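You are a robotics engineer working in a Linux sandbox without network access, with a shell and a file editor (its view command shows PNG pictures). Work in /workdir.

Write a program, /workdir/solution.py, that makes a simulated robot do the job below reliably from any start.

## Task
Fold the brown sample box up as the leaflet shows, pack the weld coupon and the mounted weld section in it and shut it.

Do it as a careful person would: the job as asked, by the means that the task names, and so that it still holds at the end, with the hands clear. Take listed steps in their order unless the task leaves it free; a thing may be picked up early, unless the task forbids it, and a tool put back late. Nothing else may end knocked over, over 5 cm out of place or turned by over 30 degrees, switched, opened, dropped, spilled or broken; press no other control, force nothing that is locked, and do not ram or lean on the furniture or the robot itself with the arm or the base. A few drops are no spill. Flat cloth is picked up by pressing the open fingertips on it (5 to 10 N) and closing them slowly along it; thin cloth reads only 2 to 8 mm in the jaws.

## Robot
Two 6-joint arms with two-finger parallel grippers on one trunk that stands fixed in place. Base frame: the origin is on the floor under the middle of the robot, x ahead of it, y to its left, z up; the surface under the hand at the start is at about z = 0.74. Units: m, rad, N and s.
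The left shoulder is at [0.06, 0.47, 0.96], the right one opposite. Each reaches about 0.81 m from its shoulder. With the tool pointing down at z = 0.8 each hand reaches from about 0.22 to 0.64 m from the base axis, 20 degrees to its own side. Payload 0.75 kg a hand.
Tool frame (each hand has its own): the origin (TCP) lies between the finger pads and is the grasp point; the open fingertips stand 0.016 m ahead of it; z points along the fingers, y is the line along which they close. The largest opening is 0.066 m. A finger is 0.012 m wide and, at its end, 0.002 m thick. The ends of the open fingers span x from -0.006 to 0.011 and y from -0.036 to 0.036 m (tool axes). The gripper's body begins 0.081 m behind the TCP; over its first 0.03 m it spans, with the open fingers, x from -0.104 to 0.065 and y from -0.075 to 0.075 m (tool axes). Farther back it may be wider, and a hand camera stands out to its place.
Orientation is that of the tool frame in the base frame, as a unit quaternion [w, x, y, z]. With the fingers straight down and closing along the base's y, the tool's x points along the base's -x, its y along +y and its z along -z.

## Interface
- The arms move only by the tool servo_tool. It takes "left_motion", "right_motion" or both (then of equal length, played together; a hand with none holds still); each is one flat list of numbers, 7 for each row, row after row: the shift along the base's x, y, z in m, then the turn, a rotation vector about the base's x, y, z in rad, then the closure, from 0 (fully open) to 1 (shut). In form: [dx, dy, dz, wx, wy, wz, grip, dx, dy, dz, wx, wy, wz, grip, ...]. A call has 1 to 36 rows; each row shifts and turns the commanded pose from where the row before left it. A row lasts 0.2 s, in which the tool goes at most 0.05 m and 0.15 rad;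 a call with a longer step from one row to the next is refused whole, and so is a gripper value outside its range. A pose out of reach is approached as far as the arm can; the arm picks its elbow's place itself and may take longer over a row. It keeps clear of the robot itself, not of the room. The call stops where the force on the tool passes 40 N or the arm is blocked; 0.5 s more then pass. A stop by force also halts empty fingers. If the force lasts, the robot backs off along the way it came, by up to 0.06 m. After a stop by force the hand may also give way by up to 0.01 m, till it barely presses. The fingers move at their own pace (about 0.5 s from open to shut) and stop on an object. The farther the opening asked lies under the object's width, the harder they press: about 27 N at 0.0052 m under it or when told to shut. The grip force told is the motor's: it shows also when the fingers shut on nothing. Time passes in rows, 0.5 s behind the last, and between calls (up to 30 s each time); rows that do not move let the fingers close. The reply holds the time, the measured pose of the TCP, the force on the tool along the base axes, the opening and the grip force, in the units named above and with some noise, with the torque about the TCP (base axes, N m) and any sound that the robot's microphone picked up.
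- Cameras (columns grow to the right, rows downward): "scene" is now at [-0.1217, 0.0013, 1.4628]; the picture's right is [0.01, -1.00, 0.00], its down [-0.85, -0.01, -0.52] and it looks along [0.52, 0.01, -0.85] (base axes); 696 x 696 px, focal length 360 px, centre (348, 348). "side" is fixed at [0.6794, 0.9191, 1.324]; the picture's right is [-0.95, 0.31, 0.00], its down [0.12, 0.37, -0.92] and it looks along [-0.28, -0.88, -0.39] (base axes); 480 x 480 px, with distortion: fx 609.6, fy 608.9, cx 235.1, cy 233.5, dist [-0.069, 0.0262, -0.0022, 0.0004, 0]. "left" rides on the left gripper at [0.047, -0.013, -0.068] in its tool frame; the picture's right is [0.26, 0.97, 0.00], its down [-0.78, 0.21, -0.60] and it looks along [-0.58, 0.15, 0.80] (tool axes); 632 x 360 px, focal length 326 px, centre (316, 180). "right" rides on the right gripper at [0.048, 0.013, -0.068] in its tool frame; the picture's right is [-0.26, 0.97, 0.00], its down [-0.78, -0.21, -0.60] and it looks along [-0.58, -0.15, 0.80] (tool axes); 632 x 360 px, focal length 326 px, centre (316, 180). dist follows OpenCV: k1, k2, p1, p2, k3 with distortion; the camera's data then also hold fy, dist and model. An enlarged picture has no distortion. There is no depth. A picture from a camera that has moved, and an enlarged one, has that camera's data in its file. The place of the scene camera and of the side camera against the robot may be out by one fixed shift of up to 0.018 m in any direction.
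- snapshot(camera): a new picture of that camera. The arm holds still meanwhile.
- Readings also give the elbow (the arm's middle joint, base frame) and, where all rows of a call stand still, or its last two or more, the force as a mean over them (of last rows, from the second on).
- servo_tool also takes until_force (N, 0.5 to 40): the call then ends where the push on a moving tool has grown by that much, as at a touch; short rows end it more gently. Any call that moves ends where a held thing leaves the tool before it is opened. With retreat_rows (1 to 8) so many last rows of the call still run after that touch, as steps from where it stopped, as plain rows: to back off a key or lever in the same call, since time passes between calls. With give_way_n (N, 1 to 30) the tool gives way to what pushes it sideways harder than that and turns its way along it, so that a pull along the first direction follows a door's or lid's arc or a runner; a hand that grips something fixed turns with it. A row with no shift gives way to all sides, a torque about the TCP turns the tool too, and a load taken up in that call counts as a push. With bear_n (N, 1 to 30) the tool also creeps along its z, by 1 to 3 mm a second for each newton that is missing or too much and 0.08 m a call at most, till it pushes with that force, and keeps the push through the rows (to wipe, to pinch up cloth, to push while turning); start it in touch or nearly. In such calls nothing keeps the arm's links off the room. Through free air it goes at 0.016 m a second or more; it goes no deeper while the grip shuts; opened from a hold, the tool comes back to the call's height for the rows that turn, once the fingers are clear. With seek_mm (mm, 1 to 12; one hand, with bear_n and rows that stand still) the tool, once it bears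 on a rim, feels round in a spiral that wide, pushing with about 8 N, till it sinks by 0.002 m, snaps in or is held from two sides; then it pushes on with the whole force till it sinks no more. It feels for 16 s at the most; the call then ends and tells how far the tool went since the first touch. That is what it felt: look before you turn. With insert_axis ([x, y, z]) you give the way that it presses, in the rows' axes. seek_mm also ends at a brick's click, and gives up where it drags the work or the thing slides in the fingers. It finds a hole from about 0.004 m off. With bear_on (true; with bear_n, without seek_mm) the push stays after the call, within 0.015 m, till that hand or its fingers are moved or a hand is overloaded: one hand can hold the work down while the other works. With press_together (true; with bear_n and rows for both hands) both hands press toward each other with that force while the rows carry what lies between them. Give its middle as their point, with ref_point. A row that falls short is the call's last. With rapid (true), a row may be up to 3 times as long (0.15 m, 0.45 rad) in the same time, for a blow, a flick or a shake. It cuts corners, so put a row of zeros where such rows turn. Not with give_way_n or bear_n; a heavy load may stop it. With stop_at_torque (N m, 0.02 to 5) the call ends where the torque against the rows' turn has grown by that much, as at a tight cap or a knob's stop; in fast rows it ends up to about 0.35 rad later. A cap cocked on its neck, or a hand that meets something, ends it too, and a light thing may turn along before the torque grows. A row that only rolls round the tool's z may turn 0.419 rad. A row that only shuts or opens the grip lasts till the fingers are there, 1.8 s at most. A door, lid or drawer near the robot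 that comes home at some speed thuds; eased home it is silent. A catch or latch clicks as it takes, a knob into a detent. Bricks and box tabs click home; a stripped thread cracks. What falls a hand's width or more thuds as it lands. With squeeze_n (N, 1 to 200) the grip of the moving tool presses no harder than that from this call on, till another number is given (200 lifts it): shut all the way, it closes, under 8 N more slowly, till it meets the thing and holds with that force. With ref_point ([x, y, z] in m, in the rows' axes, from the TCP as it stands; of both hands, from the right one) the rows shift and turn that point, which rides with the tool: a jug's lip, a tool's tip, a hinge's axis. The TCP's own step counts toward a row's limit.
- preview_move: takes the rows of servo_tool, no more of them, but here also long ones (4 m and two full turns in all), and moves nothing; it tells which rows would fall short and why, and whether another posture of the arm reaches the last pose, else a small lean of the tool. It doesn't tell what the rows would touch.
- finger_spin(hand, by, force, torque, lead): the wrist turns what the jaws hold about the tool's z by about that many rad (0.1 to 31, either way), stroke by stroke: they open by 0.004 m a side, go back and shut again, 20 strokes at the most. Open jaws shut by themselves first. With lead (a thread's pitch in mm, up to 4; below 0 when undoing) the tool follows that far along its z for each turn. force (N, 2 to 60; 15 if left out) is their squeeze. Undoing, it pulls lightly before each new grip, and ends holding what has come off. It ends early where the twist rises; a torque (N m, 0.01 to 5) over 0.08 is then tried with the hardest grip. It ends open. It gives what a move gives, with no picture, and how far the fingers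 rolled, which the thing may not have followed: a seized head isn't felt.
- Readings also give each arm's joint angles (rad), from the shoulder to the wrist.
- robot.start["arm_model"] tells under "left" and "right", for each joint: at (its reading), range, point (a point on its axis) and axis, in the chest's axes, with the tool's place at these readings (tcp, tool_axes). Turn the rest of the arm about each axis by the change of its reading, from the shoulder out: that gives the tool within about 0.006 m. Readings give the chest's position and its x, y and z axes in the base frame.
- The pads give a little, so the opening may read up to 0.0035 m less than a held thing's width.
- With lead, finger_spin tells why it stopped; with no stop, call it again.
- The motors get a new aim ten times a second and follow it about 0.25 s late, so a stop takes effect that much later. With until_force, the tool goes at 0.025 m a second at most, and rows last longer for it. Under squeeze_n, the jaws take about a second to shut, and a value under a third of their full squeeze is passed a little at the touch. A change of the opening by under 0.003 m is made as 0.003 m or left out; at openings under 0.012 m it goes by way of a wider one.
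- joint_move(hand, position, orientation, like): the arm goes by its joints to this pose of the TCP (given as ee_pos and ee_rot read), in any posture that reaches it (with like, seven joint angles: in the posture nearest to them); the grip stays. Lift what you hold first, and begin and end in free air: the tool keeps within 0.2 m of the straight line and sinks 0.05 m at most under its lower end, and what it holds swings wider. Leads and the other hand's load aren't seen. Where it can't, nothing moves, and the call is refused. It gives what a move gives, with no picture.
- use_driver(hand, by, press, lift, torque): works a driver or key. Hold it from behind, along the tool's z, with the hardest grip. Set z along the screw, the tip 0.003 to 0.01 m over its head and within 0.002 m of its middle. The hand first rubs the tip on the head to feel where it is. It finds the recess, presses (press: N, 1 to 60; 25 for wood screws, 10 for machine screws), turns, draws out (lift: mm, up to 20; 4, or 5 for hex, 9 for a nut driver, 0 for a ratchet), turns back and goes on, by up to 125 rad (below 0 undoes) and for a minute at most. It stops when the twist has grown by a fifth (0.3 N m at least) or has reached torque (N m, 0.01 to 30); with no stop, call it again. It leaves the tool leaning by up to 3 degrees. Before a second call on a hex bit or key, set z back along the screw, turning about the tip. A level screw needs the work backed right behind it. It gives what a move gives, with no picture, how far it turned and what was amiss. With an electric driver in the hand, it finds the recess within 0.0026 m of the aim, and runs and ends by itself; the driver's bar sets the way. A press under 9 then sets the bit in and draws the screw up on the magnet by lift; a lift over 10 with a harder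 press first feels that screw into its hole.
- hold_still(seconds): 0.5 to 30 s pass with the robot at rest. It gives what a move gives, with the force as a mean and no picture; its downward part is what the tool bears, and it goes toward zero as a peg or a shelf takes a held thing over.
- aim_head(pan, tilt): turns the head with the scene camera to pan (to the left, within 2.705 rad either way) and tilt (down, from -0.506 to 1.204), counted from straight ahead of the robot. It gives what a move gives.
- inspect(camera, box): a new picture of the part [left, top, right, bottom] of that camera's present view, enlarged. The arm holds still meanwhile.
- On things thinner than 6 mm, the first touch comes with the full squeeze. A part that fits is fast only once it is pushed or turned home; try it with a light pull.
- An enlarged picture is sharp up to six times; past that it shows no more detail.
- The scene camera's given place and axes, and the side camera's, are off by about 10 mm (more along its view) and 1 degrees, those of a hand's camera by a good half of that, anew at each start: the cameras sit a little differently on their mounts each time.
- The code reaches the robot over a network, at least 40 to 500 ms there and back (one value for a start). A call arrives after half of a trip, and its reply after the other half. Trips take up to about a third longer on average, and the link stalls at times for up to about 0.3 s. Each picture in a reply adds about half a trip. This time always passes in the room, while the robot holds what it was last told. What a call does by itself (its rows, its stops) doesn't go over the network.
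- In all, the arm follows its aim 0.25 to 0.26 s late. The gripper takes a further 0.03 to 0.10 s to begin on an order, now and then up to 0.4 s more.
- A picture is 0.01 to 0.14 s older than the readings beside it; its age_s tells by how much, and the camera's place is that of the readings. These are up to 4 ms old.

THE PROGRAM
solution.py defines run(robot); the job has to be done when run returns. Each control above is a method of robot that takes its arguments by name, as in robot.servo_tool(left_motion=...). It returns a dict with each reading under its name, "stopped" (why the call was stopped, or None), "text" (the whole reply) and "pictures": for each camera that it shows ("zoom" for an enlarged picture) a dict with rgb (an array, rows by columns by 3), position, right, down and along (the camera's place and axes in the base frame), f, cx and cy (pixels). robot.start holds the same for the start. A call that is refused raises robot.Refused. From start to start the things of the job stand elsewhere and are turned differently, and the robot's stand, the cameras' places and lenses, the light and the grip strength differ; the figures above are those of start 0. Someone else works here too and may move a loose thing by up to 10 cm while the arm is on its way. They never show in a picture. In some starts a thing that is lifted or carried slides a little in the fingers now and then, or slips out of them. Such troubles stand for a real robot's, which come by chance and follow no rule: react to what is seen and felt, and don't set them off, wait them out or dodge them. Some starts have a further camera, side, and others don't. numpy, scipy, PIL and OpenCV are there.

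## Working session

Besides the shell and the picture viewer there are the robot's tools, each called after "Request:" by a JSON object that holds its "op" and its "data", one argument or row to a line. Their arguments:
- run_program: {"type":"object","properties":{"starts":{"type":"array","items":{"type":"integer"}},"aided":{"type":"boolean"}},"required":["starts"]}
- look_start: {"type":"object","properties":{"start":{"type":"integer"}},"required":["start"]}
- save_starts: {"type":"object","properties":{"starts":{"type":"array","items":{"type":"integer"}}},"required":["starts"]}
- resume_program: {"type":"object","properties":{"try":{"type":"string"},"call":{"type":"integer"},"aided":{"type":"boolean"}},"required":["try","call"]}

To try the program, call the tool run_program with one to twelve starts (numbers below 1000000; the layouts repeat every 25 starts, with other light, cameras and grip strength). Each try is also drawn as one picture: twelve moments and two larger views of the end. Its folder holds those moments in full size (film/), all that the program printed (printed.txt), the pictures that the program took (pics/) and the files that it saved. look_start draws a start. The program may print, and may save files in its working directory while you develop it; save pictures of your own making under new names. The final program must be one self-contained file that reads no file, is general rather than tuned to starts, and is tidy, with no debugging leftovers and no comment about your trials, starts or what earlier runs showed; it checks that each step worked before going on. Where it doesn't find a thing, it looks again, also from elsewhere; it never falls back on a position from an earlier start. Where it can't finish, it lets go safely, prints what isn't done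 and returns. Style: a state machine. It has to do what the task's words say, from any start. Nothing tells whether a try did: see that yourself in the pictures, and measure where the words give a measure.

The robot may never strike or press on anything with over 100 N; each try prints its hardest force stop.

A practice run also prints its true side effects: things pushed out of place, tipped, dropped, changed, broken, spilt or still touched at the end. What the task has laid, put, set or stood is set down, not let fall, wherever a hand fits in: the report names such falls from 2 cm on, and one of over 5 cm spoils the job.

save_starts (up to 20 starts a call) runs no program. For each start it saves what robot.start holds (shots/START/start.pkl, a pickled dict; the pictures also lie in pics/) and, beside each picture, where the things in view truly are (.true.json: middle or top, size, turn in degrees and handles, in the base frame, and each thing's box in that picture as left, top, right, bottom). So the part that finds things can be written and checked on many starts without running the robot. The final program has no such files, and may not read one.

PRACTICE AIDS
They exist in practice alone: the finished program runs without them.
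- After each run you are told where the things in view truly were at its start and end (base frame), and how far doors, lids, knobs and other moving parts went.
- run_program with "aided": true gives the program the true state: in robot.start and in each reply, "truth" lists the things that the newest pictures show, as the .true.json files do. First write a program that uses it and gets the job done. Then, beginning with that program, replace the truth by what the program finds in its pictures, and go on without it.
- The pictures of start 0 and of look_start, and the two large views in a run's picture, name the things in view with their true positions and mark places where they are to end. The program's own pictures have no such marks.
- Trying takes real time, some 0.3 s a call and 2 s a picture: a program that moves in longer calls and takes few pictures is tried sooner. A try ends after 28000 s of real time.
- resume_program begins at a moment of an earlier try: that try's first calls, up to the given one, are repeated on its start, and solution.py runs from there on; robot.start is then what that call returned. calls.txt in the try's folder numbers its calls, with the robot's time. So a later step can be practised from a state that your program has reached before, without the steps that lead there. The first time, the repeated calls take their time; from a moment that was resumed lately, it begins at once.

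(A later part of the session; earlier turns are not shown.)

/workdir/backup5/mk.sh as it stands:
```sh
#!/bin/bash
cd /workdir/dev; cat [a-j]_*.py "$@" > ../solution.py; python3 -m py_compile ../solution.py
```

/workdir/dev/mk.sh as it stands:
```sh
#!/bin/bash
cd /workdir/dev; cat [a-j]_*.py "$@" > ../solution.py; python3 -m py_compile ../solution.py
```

```bash
cd /workdir/runs; for r in 058_start113 058_start118 057_start9 058_start116 058_start119 058_start112 058_start104; do grep -h "  item.* in err\|Nudge" $r/out.txt | cut -c1-90 | tail -6 | grep -B2 -A2 Nudge; echo; done | grep -v "^$" | head -40; grep -n "  do \|  look\|^1[12][0-9] " 061_start100/out.txt | sed -n 3,30p | cut -c1-190
```

```text
  item 705 mounted weld section (496,121,0) in err 1mm 0d tilt 0
  item 705 weld coupon (408,76,130) in err 1mm 1d tilt 0
  do 705 t=1452 cpu=237 Nudge mounted weld section 4.6 (434,92,189)  l dir90 tilt30 q[-30 
  item 729 mounted weld section (472,120,0) in err 1mm 0d tilt 0
  item 729 weld coupon (409,76,130) in err 1mm 1d tilt 0
  item 671 mounted weld section (499,35,0) in err 2mm 0d tilt 0
  do 671 t=1440 cpu=260 Nudge mounted weld section 4.4 (434,70,135)  l dir120 tilt30 q[-35
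  item 693 weld coupon (408,73,166) in err 1mm 1d tilt 0
  item 693 mounted weld section (483,55,0) in err 1mm 0d tilt 0
  item 817 mounted weld section (414,-20,0) in err 2mm 0d tilt 0
  item 817 weld coupon (492,34,88) in err 1mm 1d tilt 0
  do 817 t=1711 cpu=235 Nudge weld coupon 4.7 (462,11,176)  l dir90 tilt30 q[-37 55 62 -33
  item 841 mounted weld section (413,-22,0) in err 1mm 0d tilt 0
  item 841 weld coupon (490,29,88) in err 1mm 1d tilt 0
  item 671 mounted weld section (504,121,0) in err 2mm 0d tilt 0
  item 671 weld coupon (411,78,64) in err 1mm -2d tilt 0
  do 671 t=1640 cpu=241 Nudge mounted weld section 3.9 (441,97,185)  l dir90 tilt30 q[-29 
  item 693 mounted weld section (484,118,0) in err 2mm 0d tilt 0
  item 693 weld coupon (409,76,64) in err 1mm -1d tilt 0
64:  look 90 (429,-220,137)   | err(0,0,0.0) 
66:  do 91 t=183 cpu=25 Transfer weld coupon 1.2 (429,-220,137)  l dir-137 tilt15 q[-51 45 81 16 46 -61] |
84:110 leave l[151 -364 120] e[1 1 0] F[-1 1 -3] w42  
85:111 travel l[556 -355 273] e[-1 1 -1] F[-4 0 1] w42  
86:  look 113 (429,-220,137)   | err(0,0,0.0) 
88:  do 114 t=225 cpu=32 Drag move the box 1.5 (429,-220,137) ->(369,-100,167) l dir180 tilt38 q[-53 61 56 13 26 -20] | r dir0 tilt0 q[24 15 141 0 24 22] |
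89:115 travel l[60 -154 106] e[0 4 0] F[10 -2 1] | r[-1 201 101] e[-1 1 -2] F[0 -1 3]  
90:117 touch l[61 -155 16] e[1 3 2] F[6 -2 2] | r[1 201 9] e[1 1 -2] F[0 -2 2]  
91:118 settle l[59 -158 13] e[-1 0 0] F[8 -2 2] | r[2 202 9] e[2 2 -2] F[0 0 -1]  
92:119 touch l[59 -159 8] e[-1 -1 0] F[6 -1 3] | r[2 202 4] e[2 2 -1] F[2 2 2]  
93:120 touch l[59 -159 6] e[-1 -1 1] F[8 -2 4] | r[1 200 3] e[1 0 1] F[1 3 5]  
94:121 touch l[58 -159 6] e[-2 -1 4] F[9 -1 6] | r[1 200 2] e[1 0 3] F[3 7 22]  
95:122 perform l[53 -159 6] e[-7 -1 0] F[11 -1 4] | r[1 201 2] e[1 1 0] F[1 5 13] box=(432,-223,136.0,0) 
96:123 perform l[217 -148 5] e[-60 -14 -1] F[-12 -3 20] | r[5 99 3] e[0 -8 0] F[2 5 11] box=(399,-143,162.0,0) 
97:124 let_go l[233 -127 23] e[15 21 -12] F[-6 3 -4] | r[4 94 31] e[-2 -5 -1] F[1 1 -3] box=(391,-145,164.0,0) 
98:125 leave l[54 -125 109] e[25 8 -11] F[0 0 -4] | r[-36 182 119] e[-4 -3 -1] F[-1 0 -4]  
99:126 travel l[242 -474 264] e[23 10 -10] F[-3 1 1] | r[23 332 272] e[-4 -3 -2] F[-3 -2 2]  
100:127 home l[242 -474 262] e[23 10 -12] F[-2 0 2] | r[23 332 272] e[-5 -3 -2] F[-1 0 2]  
101:  look 129 (389,-143,164)   | err(0,-0,0.1) 
102:  do 129 t=260 cpu=37 Drag move the box 0.4 (389,-143,164) ->(329,-10,187) l dir135 tilt20 q[-54 56 60 -3 45 -35] | r dir0 tilt0 q[27 20 131 0 29 -93] |
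115:  look 144 (323,-40,181)   | err(1,0,0.3) 
116:  do 144 t=297 cpu=43 Drag move the box 0.1 (323,-40,181) ->(329,-10,187) l dir0 tilt0 q[-57 42 87 0 52 -103] | r dir0 tilt0 q[41 25 120 0 35 -95] |
129:  look 159 (324,-20,184)   | err(1,0,0.5) 
130:  do 159 t=332 cpu=47 RaiseLid lid 0.2 (324,-20,184)  r dir-90 tilt12 q[22 21 130 25 28 -4] | l dir90 tilt30 q[-61 58 60 -21 37 -111] |
158:  look 189 (323,-17,183)  lid=22 | err(1,-0,0.1) 
159:  do 189 t=386 cpu=57 Drag move the box 1.4 (323,-17,183) ->(443,-77,163) l dir180 tilt20 q[-64 36 101 30 39 -91] | r dir0 tilt0 q[53 36 99 0 45 -131] |
173:  look 205 (408,-56,174)   | err(1,0,-0.1) 
174:  do 205 t=433 cpu=61 Drag move the box 0.6 (408,-56,174) ->(483,-107,143) l dir-135 tilt38 q[-66 49 82 41 66 -44] | r dir0 tilt0 q[43 38 94 0 48 -131] |
```

```bash
cd /workdir/dev; ./mk.sh dbg.py x_cmp.py; python3 -c "import runpy,os; os.chdir('/tmp'); runpy.run_path('/workdir/solution.py')"; grep -n "Rake\|shove\|to_shoulder" ../solution.py; cat > scan.sh <<'EOF'
cd /workdir/runs; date; for r in $1_*; do echo "== $r"; grep -n "^[a-zA-Z]\|NEAR\|MOVED\|AGAIN\|MISSING\|Nudge\|SeatTabs\|seek" $r/out.txt | grep -v "done: the box is" | cut -c1-130; grep "  do " $r/out.txt | awk '{k=$5; if($5!="Drag"&&$5!="Carry")k=$5" "$6" "$7; sub(/ [0-9.]+$/,"",k); c[k]++} END{for(k in c) if(c[k]>1) printf "%s x%d, ",k,c[k]; print ""}'; done
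EOF
chmod +x scan.sh; ./scan.sh 061 | grep " x[0-9]"
```

```text
Drag x7, Carry x9, Transfer weld coupon x3, Transfer mounted weld x2, 
CreaseBack back wall x2, Drag x2, Carry x9, Transfer weld coupon x2, Transfer mounted weld x2, 
Drag x2, Carry x10, Transfer mounted weld x2, 
Carry x12, Transfer weld coupon x2, 
Drag x2, Carry x9, 
Rake rake x3, Drag x4, Carry x9, Transfer weld coupon x2, 
RaiseLid lid x2, Carry x11, Transfer weld coupon x3, Transfer mounted weld x2, 
Drag x7, Carry x11, Transfer weld coupon x2, Transfer mounted weld x4, 
RaiseLid lid x2, Drag x3, Carry x10, Transfer weld coupon x2, Transfer mounted weld x2, 
RaiseLid lid x2, Drag x5, Carry x11, Transfer weld coupon x2, 
Drag x4, Carry x10, Transfer weld coupon x2, Transfer mounted weld x2, 
Drag x8, Carry x9, Transfer weld coupon x2, 
```

Request:
{"op": "run_program", "data": {
  "starts": [109,126,127,128,129,130,131,132,133,135,136,140],
  "aided": true
}}

```text
start 109: the program ran to its end; ended at 1533 s after 782 calls; force stops 0; side effects: none; picture: runs/062_start109/film.png
truly, at the start (base frame, m): brown sample box middle [0.362, -0.177, 0.741], turned 164.0 degrees; weld coupon middle [0.517, 0.048, 0.749], turned 12.0 degrees; brown sample box inside top [0.361, -0.179, 0.743], turned 164.0 degrees; mounted weld section middle [0.67, 0.137, 0.749], turned 95.0 degrees; brown sample box back wall middle [0.333, -0.279, 0.741], turned to -0.0 degrees (shut 90.0, open 0.0); brown sample box left side middle [0.473, -0.209, 0.741], turned to 0.0 degrees (shut 90.0, open 0.0); brown sample box left back ear middle [0.444, -0.31, 0.741], turned to 0.0 degrees (shut 90.0, open 0.0); brown sample box right side middle [0.25, -0.146, 0.741], turned to 0.0 degrees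 (shut 90.0, open 0.0); brown sample box right back ear middle [0.222, -0.247, 0.741], turned to 0.0 degrees (shut 90.0, open 0.0); brown sample box front wall middle [0.39, -0.075, 0.741], turned to -0.0 degrees (shut 90.0, open 0.0); brown sample box lid middle [0.306, -0.376, 0.741], turned to 0.0 degrees (shut 90.0, open 0.0); brown sample box wall top middle [0.398, -0.049, 0.741], turned to -0.0 degrees (shut 90.0, open 0.0); brown sample box left front ear middle [0.502, -0.105, 0.741], turned to -0.0 degrees (shut 90.0, open 0.0); brown sample box left lid wing middle [0.406, -0.407, 0.741], turned to 0.0 degrees (shut 90.0, open 0.0); brown sample box right front ear middle [0.28, -0.042, 0.741], turned to -0.0 degrees (shut 90.0, open 0.0); brown sample box inner wall middle [0.405, -0.023, 0.741], turned to 0.0 degrees (shut 90.0, open 0.0)
truly, at the end (base frame, m): brown sample box middle [0.439, -0.033, 0.741], turned 150.0 degrees; weld coupon middle [0.397, -0.047, 0.752], turned 150.0 degrees; brown sample box inside top [0.438, -0.035, 0.743], turned 150.0 degrees; mounted weld section middle [0.464, -0.084, 0.752], turned 65.0 degrees; sample box leaflet middle [0.636, -0.428, 0.873], turned -141.0 degrees; brown sample box back wall middle [0.398, -0.105, 0.766], turned to 87.6 degrees (shut 90.0, open 0.0); brown sample box left back ear middle [0.457, -0.134, 0.766], turned to 89.4 degrees (shut 90.0, open 0.0); brown sample box right back ear middle [0.344, -0.07, 0.766], turned to 89.4 degrees (shut 90.0, open 0.0)
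truly, parts that move: brown sample box back wall turns from 90 (shut) to 0 (open) degrees: -0 at the start, -2.7 to 90.5 on the way, 87.6 at the end; brown sample box left side turns from 90 (shut) to 0 (open) degrees: 0 at the start, 0 to 147.3 on the way, 89.7 at the end; brown sample box left back ear turns from 90 (shut) to 0 (open) degrees: 0 at the start, -30.5 to 150.6 on the way, 89.4 at the end; brown sample box right side turns from 90 (shut) to 0 (open) degrees: 0 at the start, 0 to 149.9 on the way, 89.7 at the end; brown sample box right back ear turns from 90 (shut) to 0 (open) degrees: 0 at the start, -41.3 to 143.1 on the way, 89.4 at the end; brown sample box front wall turns from 90 (shut) to 0 (open) degrees: -0 at the start, -0.1 to 90.6 on the way, 89.4 at the end; brown sample box lid turns from 90 (shut) to 0 (open) degrees: 0 at the start, 0 to 95 on the way, 94.9 at the end; brown sample box wall top turns from 90 (shut) to 0 (open) degrees: -0 at the start, -0.1 to 97.9 on the way, 94.1 at the end

start 126: the program ran to its end; ended at 1559 s after 773 calls; force stops 0; side effects: none; picture: runs/062_start126/film.png
truly, at the start (base frame, m): brown sample box middle [0.417, -0.056, 0.741], turned -173.0 degrees; weld coupon middle [0.362, 0.224, 0.749], turned 52.0 degrees; brown sample box inside top [0.417, -0.058, 0.743], turned -173.0 degrees; mounted weld section middle [0.574, 0.281, 0.749], turned 3.0 degrees; brown sample box right side middle [0.302, -0.071, 0.741], turned to 0.0 degrees (shut 90.0, open 0.0); brown sample box right back ear middle [0.316, -0.176, 0.741], turned to 0.0 degrees (shut 90.0, open 0.0); brown sample box back wall middle [0.43, -0.161, 0.741], turned to -0.0 degrees (shut 90.0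, open 0.0); brown sample box right front ear middle [0.288, 0.035, 0.741], turned to -0.0 degrees (shut 90.0, open 0.0); brown sample box front wall middle [0.403, 0.048, 0.741], turned to -0.0 degrees (shut 90.0, open 0.0); brown sample box wall top middle [0.399, 0.076, 0.741], turned to -0.0 degrees (shut 90.0, open 0.0); brown sample box inner wall middle [0.396, 0.102, 0.741], turned to 0.0 degrees (shut 90.0, open 0.0); brown sample box right lid wing middle [0.339, -0.278, 0.741], turned to 0.0 degrees (shut 90.0, open 0.0); brown sample box left side middle [0.531, -0.041, 0.741], turned to 0.0 degrees (shut 90.0, open 0.0); brown sample box lid middle [0.443, -0.261, 0.741], turned to 0.0 degrees (shut 90.0, open 0.0); brown sample box left back ear middle [0.545, -0.146, 0.741], turned to 0.0 degrees (shut 90.0, open 0.0); brown sample box left front ear middle [0.517, 0.065, 0.741], turned to -0.0 degrees (shut 90.0, open 0.0)
truly, at the end (base frame, m): brown sample box middle [0.448, 0.024, 0.741], turned 12.0 degrees; weld coupon middle [0.415, 0.052, 0.752], turned 13.0 degrees; brown sample box inside top [0.448, 0.026, 0.743], turned 12.0 degrees; mounted weld section middle [0.487, 0.062, 0.752], turned -15.0 degrees; brown sample box left back ear middle [0.368, 0.087, 0.766], turned to 89.4 degrees (shut 90.0, open 0.0); brown sample box back wall middle [0.43, 0.105, 0.766], turned to 87.5 degrees (shut 90.0, open 0.0)
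truly, parts that move: brown sample box right side turns from 90 (shut) to 0 (open) degrees: 0 at the start, 0 to 151 on the way, 89.8 at the end; brown sample box right back ear turns from 90 (shut) to 0 (open) degrees: 0 at the start, -45.1 to 146.6 on the way, 89.4 at the end; brown sample box back wall turns from 90 (shut) to 0 (open) degrees: -0 at the start, -2.5 to 90.5 on the way, 87.5 at the end; brown sample box right front ear turns from 90 (shut) to 0 (open) degrees: -0 at the start, -45.1 to 156.6 on the way, 89.6 at the end; brown sample box front wall turns from 90 (shut) to 0 (open) degrees: -0 at the start, -0 to 90.7 on the way, 89.4 at the end; brown sample box wall top turns from 90 (shut) to 0 (open) degrees: -0 at the start, -0.1 to 98.5 on the way, 94.8 at the end; brown sample box inner wall turns from 90 (shut) to 0 (open) degrees: 0 at the start, 0 to 109.8 on the way, 84.3 at the end; brown sample box right lid wing turns from 90 (shut) to 0 (open) degrees: 0 at the start, 0 to 159.6 on the way, 93.9 at the end

start 127: the program ran to its end; ended at 1684 s after 725 calls; force stops 0; side effects: none; picture: runs/062_start127/film.png
truly, at the start (base frame, m): brown sample box middle [0.444, -0.081, 0.741], turned -162.0 degrees; weld coupon middle [0.51, 0.349, 0.749], turned -161.0 degrees; brown sample box inside top [0.445, -0.083, 0.743], turned -162.0 degrees; mounted weld section middle [0.578, 0.233, 0.749], turned -120.0 degrees; brown sample box right side middle [0.334, -0.117, 0.741], turned to 0.0 degrees (shut 90.0, open 0.0); brown sample box right front ear middle [0.301, -0.014, 0.741], turned to -0.0 degrees (shut 90.0, open 0.0); brown sample box front wall middle [0.412, 0.02, 0.741], turned to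 -0.0 degrees (shut 90.0, open 0.0); brown sample box wall top middle [0.403, 0.046, 0.741], turned to -0.0 degrees (shut 90.0, open 0.0); brown sample box right back ear middle [0.367, -0.217, 0.741], turned to 0.0 degrees (shut 90.0, open 0.0); brown sample box inner wall middle [0.395, 0.071, 0.741], turned to 0.0 degrees (shut 90.0, open 0.0); brown sample box back wall middle [0.477, -0.182, 0.741], turned to -0.0 degrees (shut 90.0, open 0.0); brown sample box left side middle [0.554, -0.045, 0.741], turned to 0.0 degrees (shut 90.0, open 0.0); brown sample box left front ear middle [0.521, 0.057, 0.741], turned to -0.0 degrees (shut 90.0, open 0.0); brown sample box right lid wing middle [0.409, -0.313, 0.741], turned to 0.0 degrees (shut 90.0, open 0.0); brown sample box left back ear middle [0.587, -0.146, 0.741], turned to 0.0 degrees (shut 90.0, open 0.0); brown sample box lid middle [0.508, -0.277, 0.741], turned to 0.0 degrees (shut 90.0, open 0.0)
truly, at the end (base frame, m): brown sample box middle [0.453, 0.031, 0.741], turned 161.0 degrees; weld coupon middle [0.428, 0.022, 0.752], turned -48.0 degrees; brown sample box inside top [0.453, 0.029, 0.743], turned 161.0 degrees; mounted weld section middle [0.504, 0.036, 0.752], turned -49.0 degrees; brown sample box right front ear middle [0.419, 0.125, 0.766], turned to 89.6 degrees (shut 90.0, open 0.0); brown sample box wall top middle [0.479, 0.105, 0.789], turned to 93.6 degrees (shut 90.0, open 0.0)
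truly, parts that move: brown sample box right side turns from 90 (shut) to 0 (open) degrees: 0 at the start, 0 to 149.1 on the way, 89.5 at the end; brown sample box right front ear turns from 90 (shut) to 0 (open) degrees: -0 at the start, -38.1 to 154.7 on the way, 89.6 at the end; brown sample box front wall turns from 90 (shut) to 0 (open) degrees: -0 at the start, -0.1 to 90.7 on the way, 89.4 at the end; brown sample box wall top turns from 90 (shut) to 0 (open) degrees: -0 at the start, -0.1 to 98.5 on the way, 93.6 at the end; brown sample box right back ear turns from 90 (shut) to 0 (open) degrees: 0 at the start, -38.1 to 148.1 on the way, 89.4 at the end; brown sample box inner wall turns from 90 (shut) to 0 (open) degrees: 0 at the start, 0 to 109.5 on the way, 85.5 at the end; brown sample box back wall turns from 90 (shut) to 0 (open) degrees: -0 at the start, -2.4 to 90.5 on the way, 87.5 at the end; brown sample box left side turns from 90 (shut) to 0 (open) degrees: 0 at the start, 0 to 160 on the way, 89.4 at the end

start 128: the program ran to its end; ended at 1804 s after 766 calls; force stops 0; side effects: none; picture: runs/062_start128/film.png
truly, at the start (base frame, m): brown sample box middle [0.443, -0.052, 0.741], turned 155.0 degrees; weld coupon middle [0.413, 0.255, 0.749], turned -85.0 degrees; brown sample box inside top [0.442, -0.054, 0.743], turned 155.0 degrees; mounted weld section middle [0.446, 0.36, 0.749], turned 32.0 degrees; brown sample box right side middle [0.339, -0.003, 0.741], turned to 0.0 degrees (shut 90.0, open 0.0); brown sample box right back ear middle [0.294, -0.098, 0.741], turned to 0.0 degrees (shut 90.0, open 0.0); brown sample box back wall middle [0.398, -0.148, 0.741], turned to -0.0 degrees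 (shut 90.0, open 0.0); brown sample box right front ear middle [0.385, 0.094, 0.741], turned to -0.0 degrees (shut 90.0, open 0.0); brown sample box front wall middle [0.489, 0.043, 0.741], turned to -0.0 degrees (shut 90.0, open 0.0); brown sample box right lid wing middle [0.258, -0.196, 0.741], turned to 0.0 degrees (shut 90.0, open 0.0); brown sample box wall top middle [0.5, 0.068, 0.741], turned to -0.0 degrees (shut 90.0, open 0.0); brown sample box lid middle [0.354, -0.239, 0.741], turned to 0.0 degrees (shut 90.0, open 0.0); brown sample box inner wall middle [0.512, 0.092, 0.741], turned to 0.0 degrees (shut 90.0, open 0.0); brown sample box left side middle [0.548, -0.102, 0.741], turned to 0.0 degrees (shut 90.0, open 0.0); brown sample box left back ear middle [0.502, -0.197, 0.741], turned to 0.0 degrees (shut 90.0, open 0.0); brown sample box left front ear middle [0.594, -0.005, 0.741], turned to -0.0 degrees (shut 90.0, open 0.0)
truly, at the end (base frame, m): brown sample box middle [0.414, -0.011, 0.741], turned 20.0 degrees; weld coupon middle [0.429, 0.033, 0.752], turned 20.0 degrees; brown sample box inside top [0.413, -0.009, 0.743], turned 20.0 degrees; mounted weld section middle [0.363, 0.005, 0.752], turned 54.0 degrees; brown sample box left front ear middle [0.382, -0.106, 0.766], turned to 89.6 degrees (shut 90.0, open 0.0); brown sample box wall top middle [0.44, -0.085, 0.789], turned to 93.0 degrees (shut 90.0, open 0.0)
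truly, parts that move: brown sample box right side turns from 90 (shut) to 0 (open) degrees: 0 at the start, 0 to 158.5 on the way, 89.6 at the end; brown sample box right back ear turns from 90 (shut) to 0 (open) degrees: 0 at the start, -70.5 to 143.2 on the way, 89.4 at the end; brown sample box back wall turns from 90 (shut) to 0 (open) degrees: -0 at the start, -2.5 to 90.5 on the way, 87.5 at the end; brown sample box right front ear turns from 90 (shut) to 0 (open) degrees: -0 at the start, -70.5 to 156.4 on the way, 89.6 at the end; brown sample box front wall turns from 90 (shut) to 0 (open) degrees: -0 at the start, -0 to 90.6 on the way, 89.4 at the end; brown sample box right lid wing turns from 90 (shut) to 0 (open) degrees: 0 at the start, 0 to 162.3 on the way, 92 at the end; brown sample box wall top turns from 90 (shut) to 0 (open) degrees: -0 at the start, -0 to 98.7 on the way, 93 at the end; brown sample box lid turns from 90 (shut) to 0 (open) degrees: 0 at the start, 0 to 94.3 on the way, 94.3 at the end

start 129: the program ran to its end; ended at 1736 s after 725 calls; force stops 0; side effects: none; picture: runs/062_start129/film.png
truly, at the start (base frame, m): brown sample box middle [0.473, 0.011, 0.741], turned 171.0 degrees; weld coupon middle [0.34, 0.258, 0.749], turned 82.0 degrees; brown sample box inside top [0.473, 0.009, 0.743], turned 171.0 degrees; mounted weld section middle [0.484, 0.262, 0.749], turned 166.0 degrees; brown sample box right front ear middle [0.376, 0.135, 0.741], turned to -0.0 degrees (shut 90.0, open 0.0); brown sample box inner wall middle [0.498, 0.169, 0.741], turned to 0.0 degrees (shut 90.0, open 0.0); brown sample box wall top middle [0.494, 0.142, 0.741], turned to -0.0 degrees (shut 90.0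, open 0.0); brown sample box right back ear middle [0.343, -0.075, 0.741], turned to 0.0 degrees (shut 90.0, open 0.0); brown sample box front wall middle [0.49, 0.115, 0.741], turned to -0.0 degrees (shut 90.0, open 0.0); brown sample box right side middle [0.359, 0.029, 0.741], turned to 0.0 degrees (shut 90.0, open 0.0); brown sample box right lid wing middle [0.336, -0.18, 0.741], turned to 0.0 degrees (shut 90.0, open 0.0); brown sample box back wall middle [0.457, -0.094, 0.741], turned to -0.0 degrees (shut 90.0, open 0.0); brown sample box lid middle [0.441, -0.193, 0.741], turned to 0.0 degrees (shut 90.0, open 0.0); brown sample box left front ear middle [0.604, 0.099, 0.741], turned to -0.0 degrees (shut 90.0, open 0.0); brown sample box lid flap middle [0.426, -0.288, 0.741], turned to 0.0 degrees (shut 90.0, open 0.0); brown sample box left back ear middle [0.571, -0.111, 0.741], turned to 0.0 degrees (shut 90.0, open 0.0)
truly, at the end (base frame, m): brown sample box middle [0.49, 0.053, 0.741], turned 165.0 degrees; weld coupon middle [0.512, 0.011, 0.752], turned 166.0 degrees; brown sample box inside top [0.49, 0.051, 0.743], turned 165.0 degrees; mounted weld section middle [0.441, 0.034, 0.752], turned 151.0 degrees; brown sample box right front ear middle [0.45, 0.144, 0.766], turned to 89.6 degrees (shut 90.0, open 0.0); brown sample box wall top middle [0.51, 0.129, 0.789], turned to 94.8 degrees (shut 90.0, open 0.0)
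truly, parts that move: brown sample box right front ear turns from 90 (shut) to 0 (open) degrees: -0 at the start, -54.5 to 154.4 on the way, 89.6 at the end; brown sample box inner wall turns from 90 (shut) to 0 (open) degrees: 0 at the start, 0 to 109.6 on the way, 84.4 at the end; brown sample box wall top turns from 90 (shut) to 0 (open) degrees: -0 at the start, -0.1 to 99 on the way, 94.8 at the end; brown sample box right back ear turns from 90 (shut) to 0 (open) degrees: 0 at the start, -54.5 to 139.8 on the way, 89.4 at the end; brown sample box front wall turns from 90 (shut) to 0 (open) degrees: -0 at the start, -0 to 90.6 on the way, 89.4 at the end; brown sample box right side turns from 90 (shut) to 0 (open) degrees: 0 at the start, 0 to 153.4 on the way, 89.8 at the end; brown sample box right lid wing turns from 90 (shut) to 0 (open) degrees: 0 at the start, 0 to 164.8 on the way, 92.7 at the end; brown sample box back wall turns from 90 (shut) to 0 (open) degrees: -0 at the start, -2.6 to 90.5 on the way, 87.5 at the end

start 130: the program ran to its end; ended at 1717 s after 776 calls; force stops 0; side effects: none; picture: runs/062_start130/film.png
truly, at the start (base frame, m): brown sample box middle [0.414, 0.003, 0.741], turned 164.0 degrees; weld coupon middle [0.464, 0.272, 0.749], turned -8.0 degrees; brown sample box inside top [0.414, 0.001, 0.743], turned 164.0 degrees; mounted weld section middle [0.319, 0.209, 0.749], turned -73.0 degrees; brown sample box back wall middle [0.386, -0.099, 0.741], turned to -0.0 degrees (shut 90.0, open 0.0); brown sample box right back ear middle [0.275, -0.068, 0.741], turned to 0.0 degrees (shut 90.0, open 0.0); brown sample box inner wall middle [0.457, 0.157, 0.741], turned to 0.0 degrees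 (shut 90.0, open 0.0); brown sample box right side middle [0.303, 0.034, 0.741], turned to 0.0 degrees (shut 90.0, open 0.0); brown sample box wall top middle [0.45, 0.131, 0.741], turned to -0.0 degrees (shut 90.0, open 0.0); brown sample box lid middle [0.359, -0.196, 0.741], turned to 0.0 degrees (shut 90.0, open 0.0); brown sample box right front ear middle [0.332, 0.137, 0.741], turned to -0.0 degrees (shut 90.0, open 0.0); brown sample box right lid wing middle [0.256, -0.171, 0.741], turned to 0.0 degrees (shut 90.0, open 0.0); brown sample box front wall middle [0.442, 0.105, 0.741], turned to -0.0 degrees (shut 90.0, open 0.0); brown sample box left back ear middle [0.497, -0.13, 0.741], turned to 0.0 degrees (shut 90.0, open 0.0); brown sample box left side middle [0.526, -0.028, 0.741], turned to 0.0 degrees (shut 90.0, open 0.0); brown sample box left lid wing middle [0.46, -0.227, 0.741], turned to 0.0 degrees (shut 90.0, open 0.0)
truly, at the end (base frame, m): brown sample box middle [0.421, -0.023, 0.741], turned 24.0 degrees; weld coupon middle [0.43, 0.019, 0.752], turned -156.0 degrees; brown sample box inside top [0.42, -0.022, 0.743], turned 24.0 degrees; mounted weld section middle [0.474, -0.025, 0.752], turned -50.0 degrees; brown sample box left front ear middle [0.396, -0.12, 0.766], turned to 89.6 degrees (shut 90.0, open 0.0); brown sample box wall top middle [0.453, -0.095, 0.789], turned to 94.1 degrees (shut 90.0, open 0.0)
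truly, parts that move: brown sample box back wall turns from 90 (shut) to 0 (open) degrees: -0 at the start, -2.6 to 90.5 on the way, 87.5 at the end; brown sample box right back ear turns from 90 (shut) to 0 (open) degrees: 0 at the start, -61.9 to 142.2 on the way, 89.4 at the end; brown sample box inner wall turns from 90 (shut) to 0 (open) degrees: 0 at the start, 0 to 109 on the way, 85 at the end; brown sample box right side turns from 90 (shut) to 0 (open) degrees: 0 at the start, 0 to 155.8 on the way, 89.8 at the end; brown sample box wall top turns from 90 (shut) to 0 (open) degrees: -0 at the start, -0.1 to 97.7 on the way, 94.1 at the end; brown sample box lid turns from 90 (shut) to 0 (open) degrees: 0 at the start, 0 to 93.8 on the way, 93.8 at the end; brown sample box right front ear turns from 90 (shut) to 0 (open) degrees: -0 at the start, -61.9 to 154 on the way, 89.6 at the end; brown sample box right lid wing turns from 90 (shut) to 0 (open) degrees: 0 at the start, 0 to 162.1 on the way, 91 at the end

start 131: the program ran to its end; ended at 1501 s after 739 calls; force stops 0; side effects: none; picture: runs/062_start131/film.png
truly, at the start (base frame, m): brown sample box middle [0.427, -0.057, 0.741], turned -154.0 degrees; weld coupon middle [0.644, 0.204, 0.749], turned -98.0 degrees; brown sample box inside top [0.428, -0.059, 0.743], turned -154.0 degrees; mounted weld section middle [0.487, 0.238, 0.749], turned 114.0 degrees; brown sample box right side middle [0.323, -0.108, 0.741], turned to 0.0 degrees (shut 90.0, open 0.0); brown sample box right front ear middle [0.276, -0.011, 0.741], turned to -0.0 degrees (shut 90.0, open 0.0); brown sample box right back ear middle [0.369, -0.202, 0.741], turned to 0.0 degrees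 (shut 90.0, open 0.0); brown sample box front wall middle [0.381, 0.038, 0.741], turned to -0.0 degrees (shut 90.0, open 0.0); brown sample box back wall middle [0.473, -0.152, 0.741], turned to -0.0 degrees (shut 90.0, open 0.0); brown sample box wall top middle [0.369, 0.063, 0.741], turned to -0.0 degrees (shut 90.0, open 0.0); brown sample box inner wall middle [0.357, 0.087, 0.741], turned to 0.0 degrees (shut 90.0, open 0.0); brown sample box left front ear middle [0.484, 0.09, 0.741], turned to -0.0 degrees (shut 90.0, open 0.0); brown sample box left side middle [0.531, -0.007, 0.741], turned to 0.0 degrees (shut 90.0, open 0.0); brown sample box right lid wing middle [0.423, -0.292, 0.741], turned to 0.0 degrees (shut 90.0, open 0.0); brown sample box lid middle [0.517, -0.243, 0.741], turned to 0.0 degrees (shut 90.0, open 0.0); brown sample box left back ear middle [0.577, -0.101, 0.741], turned to 0.0 degrees (shut 90.0, open 0.0)
truly, at the end (base frame, m): brown sample box middle [0.418, 0.017, 0.741], turned 18.0 degrees; weld coupon middle [0.382, 0.035, 0.752], turned -163.0 degrees; brown sample box inside top [0.418, 0.018, 0.743], turned 18.0 degrees; mounted weld section middle [0.452, 0.061, 0.752], turned 42.0 degrees; brown sample box back wall middle [0.393, 0.096, 0.766], turned to 87.5 degrees (shut 90.0, open 0.0); brown sample box left back ear middle [0.333, 0.072, 0.765], turned to 89.4 degrees (shut 90.0, open 0.0); brown sample box right back ear middle [0.456, 0.111, 0.766], turned to 89.4 degrees (shut 90.0, open 0.0)
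truly, parts that move: brown sample box right side turns from 90 (shut) to 0 (open) degrees: 0 at the start, 0 to 154.9 on the way, 89.8 at the end; brown sample box right front ear turns from 90 (shut) to 0 (open) degrees: -0 at the start, -59.1 to 155.3 on the way, 89.6 at the end; brown sample box right back ear turns from 90 (shut) to 0 (open) degrees: 0 at the start, -59.1 to 146.9 on the way, 89.4 at the end; brown sample box front wall turns from 90 (shut) to 0 (open) degrees: -0 at the start, -0 to 90.6 on the way, 89.4 at the end; brown sample box back wall turns from 90 (shut) to 0 (open) degrees: -0 at the start, -2.5 to 90.5 on the way, 87.5 at the end; brown sample box wall top turns from 90 (shut) to 0 (open) degrees: -0 at the start, -0.1 to 98.1 on the way, 94.8 at the end; brown sample box inner wall turns from 90 (shut) to 0 (open) degrees: 0 at the start, 0 to 109.6 on the way, 84.3 at the end; brown sample box left front ear turns from 90 (shut) to 0 (open) degrees: -0 at the start, -72.7 to 156 on the way, 89.6 at the end

start 132: the program ran to its end; ended at 1512 s after 744 calls; force stops 1, the hardest at 40 N; side effects: none; picture: runs/062_start132/film.png
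truly, at the start (base frame, m): brown sample box middle [0.488, 0.043, 0.741], turned 161.0 degrees; weld coupon middle [0.312, 0.314, 0.749], turned -59.0 degrees; brown sample box inside top [0.487, 0.041, 0.743], turned 161.0 degrees; mounted weld section middle [0.579, 0.288, 0.749], turned 57.0 degrees; brown sample box right back ear middle [0.344, -0.018, 0.741], turned to 0.0 degrees (shut 90.0, open 0.0); brown sample box right lid wing middle [0.319, -0.12, 0.741], turned to 0.0 degrees (shut 90.0, open 0.0); brown sample box back wall middle [0.453, -0.057, 0.741], turned to -0.0 degrees (shut 90.0, open 0.0); brown sample box right side middle [0.379, 0.081, 0.741], turned to 0.0 degrees (shut 90.0, open 0.0); brown sample box lid middle [0.42, -0.152, 0.741], turned to 0.0 degrees (shut 90.0, open 0.0); brown sample box lid flap middle [0.388, -0.243, 0.741], turned to 0.0 degrees (shut 90.0, open 0.0); brown sample box right front ear middle [0.414, 0.182, 0.741], turned to -0.0 degrees (shut 90.0, open 0.0); brown sample box left back ear middle [0.562, -0.095, 0.741], turned to 0.0 degrees (shut 90.0, open 0.0); brown sample box left lid wing middle [0.518, -0.19, 0.741], turned to 0.0 degrees (shut 90.0, open 0.0); brown sample box front wall middle [0.523, 0.143, 0.741], turned to -0.0 degrees (shut 90.0, open 0.0); brown sample box left side middle [0.597, 0.004, 0.741], turned to 0.0 degrees (shut 90.0, open 0.0); brown sample box wall top middle [0.532, 0.168, 0.741], turned to -0.0 degrees (shut 90.0, open 0.0)
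truly, at the end (base frame, m): brown sample box middle [0.513, 0.064, 0.741], turned 171.0 degrees; weld coupon middle [0.486, 0.049, 0.752], turned -159.0 degrees; brown sample box inside top [0.513, 0.063, 0.743], turned 171.0 degrees; mounted weld section middle [0.553, 0.024, 0.752], turned -47.0 degrees; brown sample box right front ear middle [0.464, 0.152, 0.766], turned to 89.6 degrees (shut 90.0, open 0.0); brown sample box wall top middle [0.525, 0.142, 0.789], turned to 94.5 degrees (shut 90.0, open 0.0)
truly, parts that move: brown sample box right back ear turns from 90 (shut) to 0 (open) degrees: 0 at the start, -57.2 to 148.7 on the way, 89.4 at the end; brown sample box right lid wing turns from 90 (shut) to 0 (open) degrees: 0 at the start, 0 to 160.2 on the way, 94.6 at the end; brown sample box back wall turns from 90 (shut) to 0 (open) degrees: -0 at the start, -2.5 to 90.5 on the way, 87.6 at the end; brown sample box right side turns from 90 (shut) to 0 (open) degrees: 0 at the start, 0 to 154.3 on the way, 89.8 at the end; brown sample box lid turns from 90 (shut) to 0 (open) degrees: 0 at the start, 0 to 94.9 on the way, 94.9 at the end; brown sample box lid flap turns from 90 (shut) to 0 (open) degrees: 0 at the start, 0 to 142.5 on the way, 84.8 at the end; brown sample box right front ear turns from 90 (shut) to 0 (open) degrees: -0 at the start, -57.2 to 154.8 on the way, 89.6 at the end; brown sample box left back ear turns from 90 (shut) to 0 (open) degrees: 0 at the start, -73.2 to 144.3 on the way, 89.4 at the end

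start 133: the program ran to its end; ended at 1631 s after 797 calls; force stops 1, the hardest at 40 N; side effects: none; picture: runs/062_start133/film.png
truly, at the start (base frame, m): brown sample box middle [0.403, -0.025, 0.741], turned -159.0 degrees; weld coupon middle [0.388, 0.246, 0.749], turned 166.0 degrees; brown sample box inside top [0.404, -0.027, 0.743], turned -159.0 degrees; mounted weld section middle [0.532, 0.207, 0.749], turned -122.0 degrees; brown sample box right side middle [0.295, -0.068, 0.741], turned to 0.0 degrees (shut 90.0, open 0.0); brown sample box right back ear middle [0.334, -0.166, 0.741], turned to 0.0 degrees (shut 90.0, open 0.0); brown sample box left front ear middle [0.471, 0.117, 0.741], turned to -0.0 degrees (shut 90.0, open 0.0); brown sample box inner wall middle [0.345, 0.124, 0.741], turned to 0.0 degrees (shut 90.0, open 0.0); brown sample box right front ear middle [0.256, 0.032, 0.741], turned to -0.0 degrees (shut 90.0, open 0.0); brown sample box back wall middle [0.442, -0.124, 0.741], turned to -0.0 degrees (shut 90.0, open 0.0); brown sample box wall top middle [0.354, 0.098, 0.741], turned to -0.0 degrees (shut 90.0, open 0.0); brown sample box front wall middle [0.364, 0.073, 0.741], turned to -0.0 degrees (shut 90.0, open 0.0); brown sample box right lid wing middle [0.381, -0.259, 0.741], turned to 0.0 degrees (shut 90.0, open 0.0); brown sample box lid middle [0.478, -0.218, 0.741], turned to 0.0 degrees (shut 90.0, open 0.0); brown sample box left side middle [0.511, 0.017, 0.741], turned to 0.0 degrees (shut 90.0, open 0.0); brown sample box left back ear middle [0.549, -0.081, 0.741], turned to 0.0 degrees (shut 90.0, open 0.0)
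truly, at the end (base frame, m): brown sample box middle [0.463, 0.01, 0.741], turned 16.0 degrees; weld coupon middle [0.43, 0.036, 0.752], turned -165.0 degrees; brown sample box inside top [0.463, 0.012, 0.743], turned 16.0 degrees; mounted weld section middle [0.498, 0.051, 0.752], turned 164.0 degrees
truly, parts that move: brown sample box right side turns from 90 (shut) to 0 (open) degrees: 0 at the start, 0 to 154.5 on the way, 89.6 at the end; brown sample box right back ear turns from 90 (shut) to 0 (open) degrees: 0 at the start, -57.8 to 145.6 on the way, 89.4 at the end; brown sample box left front ear turns from 90 (shut) to 0 (open) degrees: -0 at the start, -73.7 to 151.6 on the way, 89.6 at the end; brown sample box inner wall turns from 90 (shut) to 0 (open) degrees: 0 at the start, 0 to 107.9 on the way, 85.8 at the end; brown sample box right front ear turns from 90 (shut) to 0 (open) degrees: -0 at the start, -57.8 to 153.6 on the way, 89.6 at the end; brown sample box back wall turns from 90 (shut) to 0 (open) degrees: -0 at the start, -2.7 to 90.5 on the way, 87.4 at the end; brown sample box wall top turns from 90 (shut) to 0 (open) degrees: -0 at the start, -0.1 to 98.5 on the way, 93.3 at the end; brown sample box front wall turns from 90 (shut) to 0 (open) degrees: -0 at the start, -0 to 90.6 on the way, 89.4 at the end

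start 135: the program ran to its end; ended at 1449 s after 729 calls; force stops 0; side effects: none; picture: runs/062_start135/film.png
truly, at the start (base frame, m): brown sample box middle [0.433, -0.084, 0.741], turned 180.0 degrees; weld coupon middle [0.434, 0.28, 0.749], turned 43.0 degrees; brown sample box inside top [0.433, -0.086, 0.743], turned 180.0 degrees; mounted weld section middle [0.581, 0.296, 0.749], turned -99.0 degrees; brown sample box right side middle [0.317, -0.084, 0.741], turned to 0.0 degrees (shut 90.0, open 0.0); brown sample box right back ear middle [0.318, -0.189, 0.741], turned to 0.0 degrees (shut 90.0, open 0.0); brown sample box right front ear middle [0.318, 0.024, 0.741], turned to -0.0 degrees (shut 90.0, open 0.0); brown sample box back wall middle [0.433, -0.19, 0.741], turned to -0.0 degrees (shut 90.0, open 0.0); brown sample box front wall middle [0.433, 0.022, 0.741], turned to -0.0 degrees (shut 90.0, open 0.0); brown sample box wall top middle [0.433, 0.049, 0.741], turned to -0.0 degrees (shut 90.0, open 0.0); brown sample box inner wall middle [0.433, 0.076, 0.741], turned to 0.0 degrees (shut 90.0, open 0.0); brown sample box right lid wing middle [0.328, -0.293, 0.741], turned to 0.0 degrees (shut 90.0, open 0.0); brown sample box left side middle [0.549, -0.084, 0.741], turned to 0.0 degrees (shut 90.0, open 0.0); brown sample box lid middle [0.433, -0.29, 0.741], turned to 0.0 degrees (shut 90.0, open 0.0); brown sample box left back ear middle [0.549, -0.189, 0.741], turned to 0.0 degrees (shut 90.0, open 0.0); brown sample box left front ear middle [0.549, 0.024, 0.741], turned to -0.0 degrees (shut 90.0, open 0.0)
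truly, at the end (base frame, m): brown sample box middle [0.472, 0.07, 0.741], turned 160.0 degrees; weld coupon middle [0.445, 0.064, 0.752], turned -169.0 degrees; brown sample box inside top [0.471, 0.068, 0.743], turned 160.0 degrees; mounted weld section middle [0.505, 0.024, 0.752], turned -180.0 degrees; brown sample box right front ear middle [0.44, 0.165, 0.766], turned to 89.6 degrees (shut 90.0, open 0.0); brown sample box right side middle [0.386, 0.101, 0.766], turned to 89.8 degrees (shut 90.0, open 0.0); brown sample box right lid wing middle [0.389, 0.095, 0.769], turned to 90.5 degrees (shut 90.0, open 0.0); brown sample box wall top middle [0.498, 0.143, 0.789], turned to 94.5 degrees (shut 90.0, open 0.0); brown sample box front wall middle [0.5, 0.147, 0.766], turned to 89.4 degrees (shut 90.0, open 0.0); brown sample box inner wall middle [0.497, 0.14, 0.765], turned to 84.6 degrees (shut 90.0, open 0.0)
truly, parts that move: brown sample box right side turns from 90 (shut) to 0 (open) degrees: 0 at the start, 0 to 156.4 on the way, 89.8 at the end; brown sample box right back ear turns from 90 (shut) to 0 (open) degrees: 0 at the start, -64.1 to 146.4 on the way, 89.4 at the end; brown sample box right front ear turns from 90 (shut) to 0 (open) degrees: -0 at the start, -64.1 to 153.5 on the way, 89.6 at the end; brown sample box back wall turns from 90 (shut) to 0 (open) degrees: -0 at the start, -2.5 to 90.5 on the way, 87.5 at the end; brown sample box front wall turns from 90 (shut) to 0 (open) degrees: -0 at the start, -0 to 90.6 on the way, 89.4 at the end; brown sample box wall top turns from 90 (shut) to 0 (open) degrees: -0 at the start, -0.1 to 98.2 on the way, 94.5 at the end; brown sample box inner wall turns from 90 (shut) to 0 (open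) degrees: 0 at the start, 0 to 110 on the way, 84.6 at the end; brown sample box right lid wing turns from 90 (shut) to 0 (open) degrees: 0 at the start, 0 to 154.3 on the way, 90.5 at the end

start 136: the program ran to its end; ended at 1591 s after 769 calls; force stops 0; side effects: none; picture: runs/062_start136/film.png
truly, at the start (base frame, m): brown sample box middle [0.435, 0.037, 0.741], turned 165.0 degrees; weld coupon middle [0.573, 0.251, 0.749], turned -176.0 degrees; brown sample box inside top [0.434, 0.035, 0.743], turned 165.0 degrees; mounted weld section middle [0.345, 0.286, 0.749], turned -17.0 degrees; brown sample box right back ear middle [0.296, -0.035, 0.741], turned to 0.0 degrees (shut 90.0, open 0.0); brown sample box right lid wing middle [0.279, -0.139, 0.741], turned to 0.0 degrees (shut 90.0, open 0.0); brown sample box right side middle [0.323, 0.066, 0.741], turned to 0.0 degrees (shut 90.0, open 0.0); brown sample box right front ear middle [0.351, 0.17, 0.741], turned to -0.0 degrees (shut 90.0, open 0.0); brown sample box back wall middle [0.408, -0.066, 0.741], turned to -0.0 degrees (shut 90.0, open 0.0); brown sample box lid middle [0.382, -0.163, 0.741], turned to 0.0 degrees (shut 90.0, open 0.0); brown sample box inner wall middle [0.476, 0.191, 0.741], turned to 0.0 degrees (shut 90.0, open 0.0); brown sample box wall top middle [0.469, 0.165, 0.741], turned to -0.0 degrees (shut 90.0, open 0.0); brown sample box front wall middle [0.462, 0.139, 0.741], turned to -0.0 degrees (shut 90.0, open 0.0); brown sample box lid flap middle [0.357, -0.255, 0.741], turned to 0.0 degrees (shut 90.0, open 0.0); brown sample box left back ear middle [0.519, -0.095, 0.741], turned to 0.0 degrees (shut 90.0, open 0.0);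 brown sample box left lid wing middle [0.483, -0.193, 0.741], turned to 0.0 degrees (shut 90.0, open 0.0)
truly, at the end (base frame, m): brown sample box middle [0.432, -0.013, 0.741], turned 17.0 degrees; weld coupon middle [0.445, 0.032, 0.752], turned -164.0 degrees; brown sample box inside top [0.432, -0.011, 0.743], turned 17.0 degrees; mounted weld section middle [0.399, -0.052, 0.752], turned -87.0 degrees; brown sample box left front ear middle [0.395, -0.106, 0.766], turned to 89.6 degrees (shut 90.0, open 0.0)
truly, parts that move: brown sample box right back ear turns from 90 (shut) to 0 (open) degrees: 0 at the start, -53.8 to 146 on the way, 89.4 at the end; brown sample box right lid wing turns from 90 (shut) to 0 (open) degrees: 0 at the start, 0 to 160.2 on the way, 92.9 at the end; brown sample box right side turns from 90 (shut) to 0 (open) degrees: 0 at the start, 0 to 153.2 on the way, 89.7 at the end; brown sample box right front ear turns from 90 (shut) to 0 (open) degrees: -0 at the start, -53.8 to 155.3 on the way, 89.6 at the end; brown sample box back wall turns from 90 (shut) to 0 (open) degrees: -0 at the start, -2.5 to 90.5 on the way, 87.5 at the end; brown sample box lid turns from 90 (shut) to 0 (open) degrees: 0 at the start, 0 to 94.5 on the way, 94.5 at the end; brown sample box inner wall turns from 90 (shut) to 0 (open) degrees: 0 at the start, 0 to 109.2 on the way, 85.2 at the end; brown sample box wall top turns from 90 (shut) to 0 (open) degrees: -0 at the start, -0.1 to 98.9 on the way, 93.9 at the end

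start 140: the program ran to its end; ended at 1374 s after 686 calls; force stops 0; side effects: none; picture: runs/062_start140/film.png
truly, at the start (base frame, m): brown sample box middle [0.339, -0.08, 0.741], turned -36.0 degrees; weld coupon middle [0.518, 0.421, 0.749], turned 169.0 degrees; brown sample box inside top [0.34, -0.078, 0.743], turned -36.0 degrees; mounted weld section middle [0.351, 0.33, 0.749], turned 161.0 degrees; brown sample box back wall middle [0.401, 0.006, 0.741], turned to -0.0 degrees (shut 90.0, open 0.0); brown sample box front wall middle [0.276, -0.165, 0.741], turned to -0.0 degrees (shut 90.0, open 0.0); brown sample box left side middle [0.245, -0.012, 0.741], turned to 0.0 degrees (shut 90.0, open 0.0); brown sample box right side middle [0.432, -0.148, 0.741], turned to 0.0 degrees (shut 90.0, open 0.0); brown sample box wall top middle [0.26, -0.187, 0.741], turned to -0.0 degrees (shut 90.0, open 0.0); brown sample box left back ear middle [0.307, 0.073, 0.741], turned to 0.0 degrees (shut 90.0, open 0.0); brown sample box right back ear middle [0.494, -0.062, 0.741], turned to 0.0 degrees (shut 90.0, open 0.0); brown sample box left front ear middle [0.182, -0.099, 0.741], turned to -0.0 degrees (shut 90.0, open 0.0); brown sample box right front ear middle [0.369, -0.235, 0.741], turned to -0.0 degrees (shut 90.0, open 0.0); brown sample box inner wall middle [0.245, -0.209, 0.741], turned to 0.0 degrees (shut 90.0, open 0.0); brown sample box lid middle [0.46, 0.087, 0.741], turned to 0.0 degrees (shut 90.0, open 0.0); brown sample box left lid wing middle [0.376, 0.152, 0.741], turned to 0.0 degrees (shut 90.0, open 0.0)
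truly, at the end (base frame, m): brown sample box middle [0.39, 0.031, 0.741], turned 18.0 degrees; weld coupon middle [0.362, 0.038, 0.752], turned 48.0 degrees; brown sample box inside top [0.39, 0.033, 0.743], turned 18.0 degrees; mounted weld section middle [0.424, 0.076, 0.752], turned -61.0 degrees; brown sample box back wall middle [0.365, 0.11, 0.766], turned to 87.5 degrees (shut 90.0, open 0.0); brown sample box right back ear middle [0.427, 0.126, 0.766], turned to 89.4 degrees (shut 90.0, open 0.0); brown sample box left back ear middle [0.305, 0.086, 0.766], turned to 89.4 degrees (shut 90.0, open 0.0)
truly, parts that move: brown sample box back wall turns from 90 (shut) to 0 (open) degrees: -0 at the start, -2.7 to 90.5 on the way, 87.5 at the end; brown sample box front wall turns from 90 (shut) to 0 (open) degrees: -0 at the start, -0.1 to 90.6 on the way, 89.4 at the end; brown sample box left side turns from 90 (shut) to 0 (open) degrees: 0 at the start, 0 to 157.6 on the way, 89.8 at the end; brown sample box right side turns from 90 (shut) to 0 (open) degrees: 0 at the start, 0 to 159.9 on the way, 89.8 at the end; brown sample box wall top turns from 90 (shut) to 0 (open) degrees: -0 at the start, -0.1 to 97.7 on the way, 94.8 at the end; brown sample box left back ear turns from 90 (shut) to 0 (open) degrees: 0 at the start, -67.7 to 149.8 on the way, 89.4 at the end; brown sample box right back ear turns from 90 (shut) to 0 (open) degrees: 0 at the start, -75 to 149.5 on the way, 89.4 at the end; brown sample box left front ear turns from 90 (shut) to 0 (open) degrees: -0 at the start, -67.7 to 152.9 on the way, 89.6 at the end
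```

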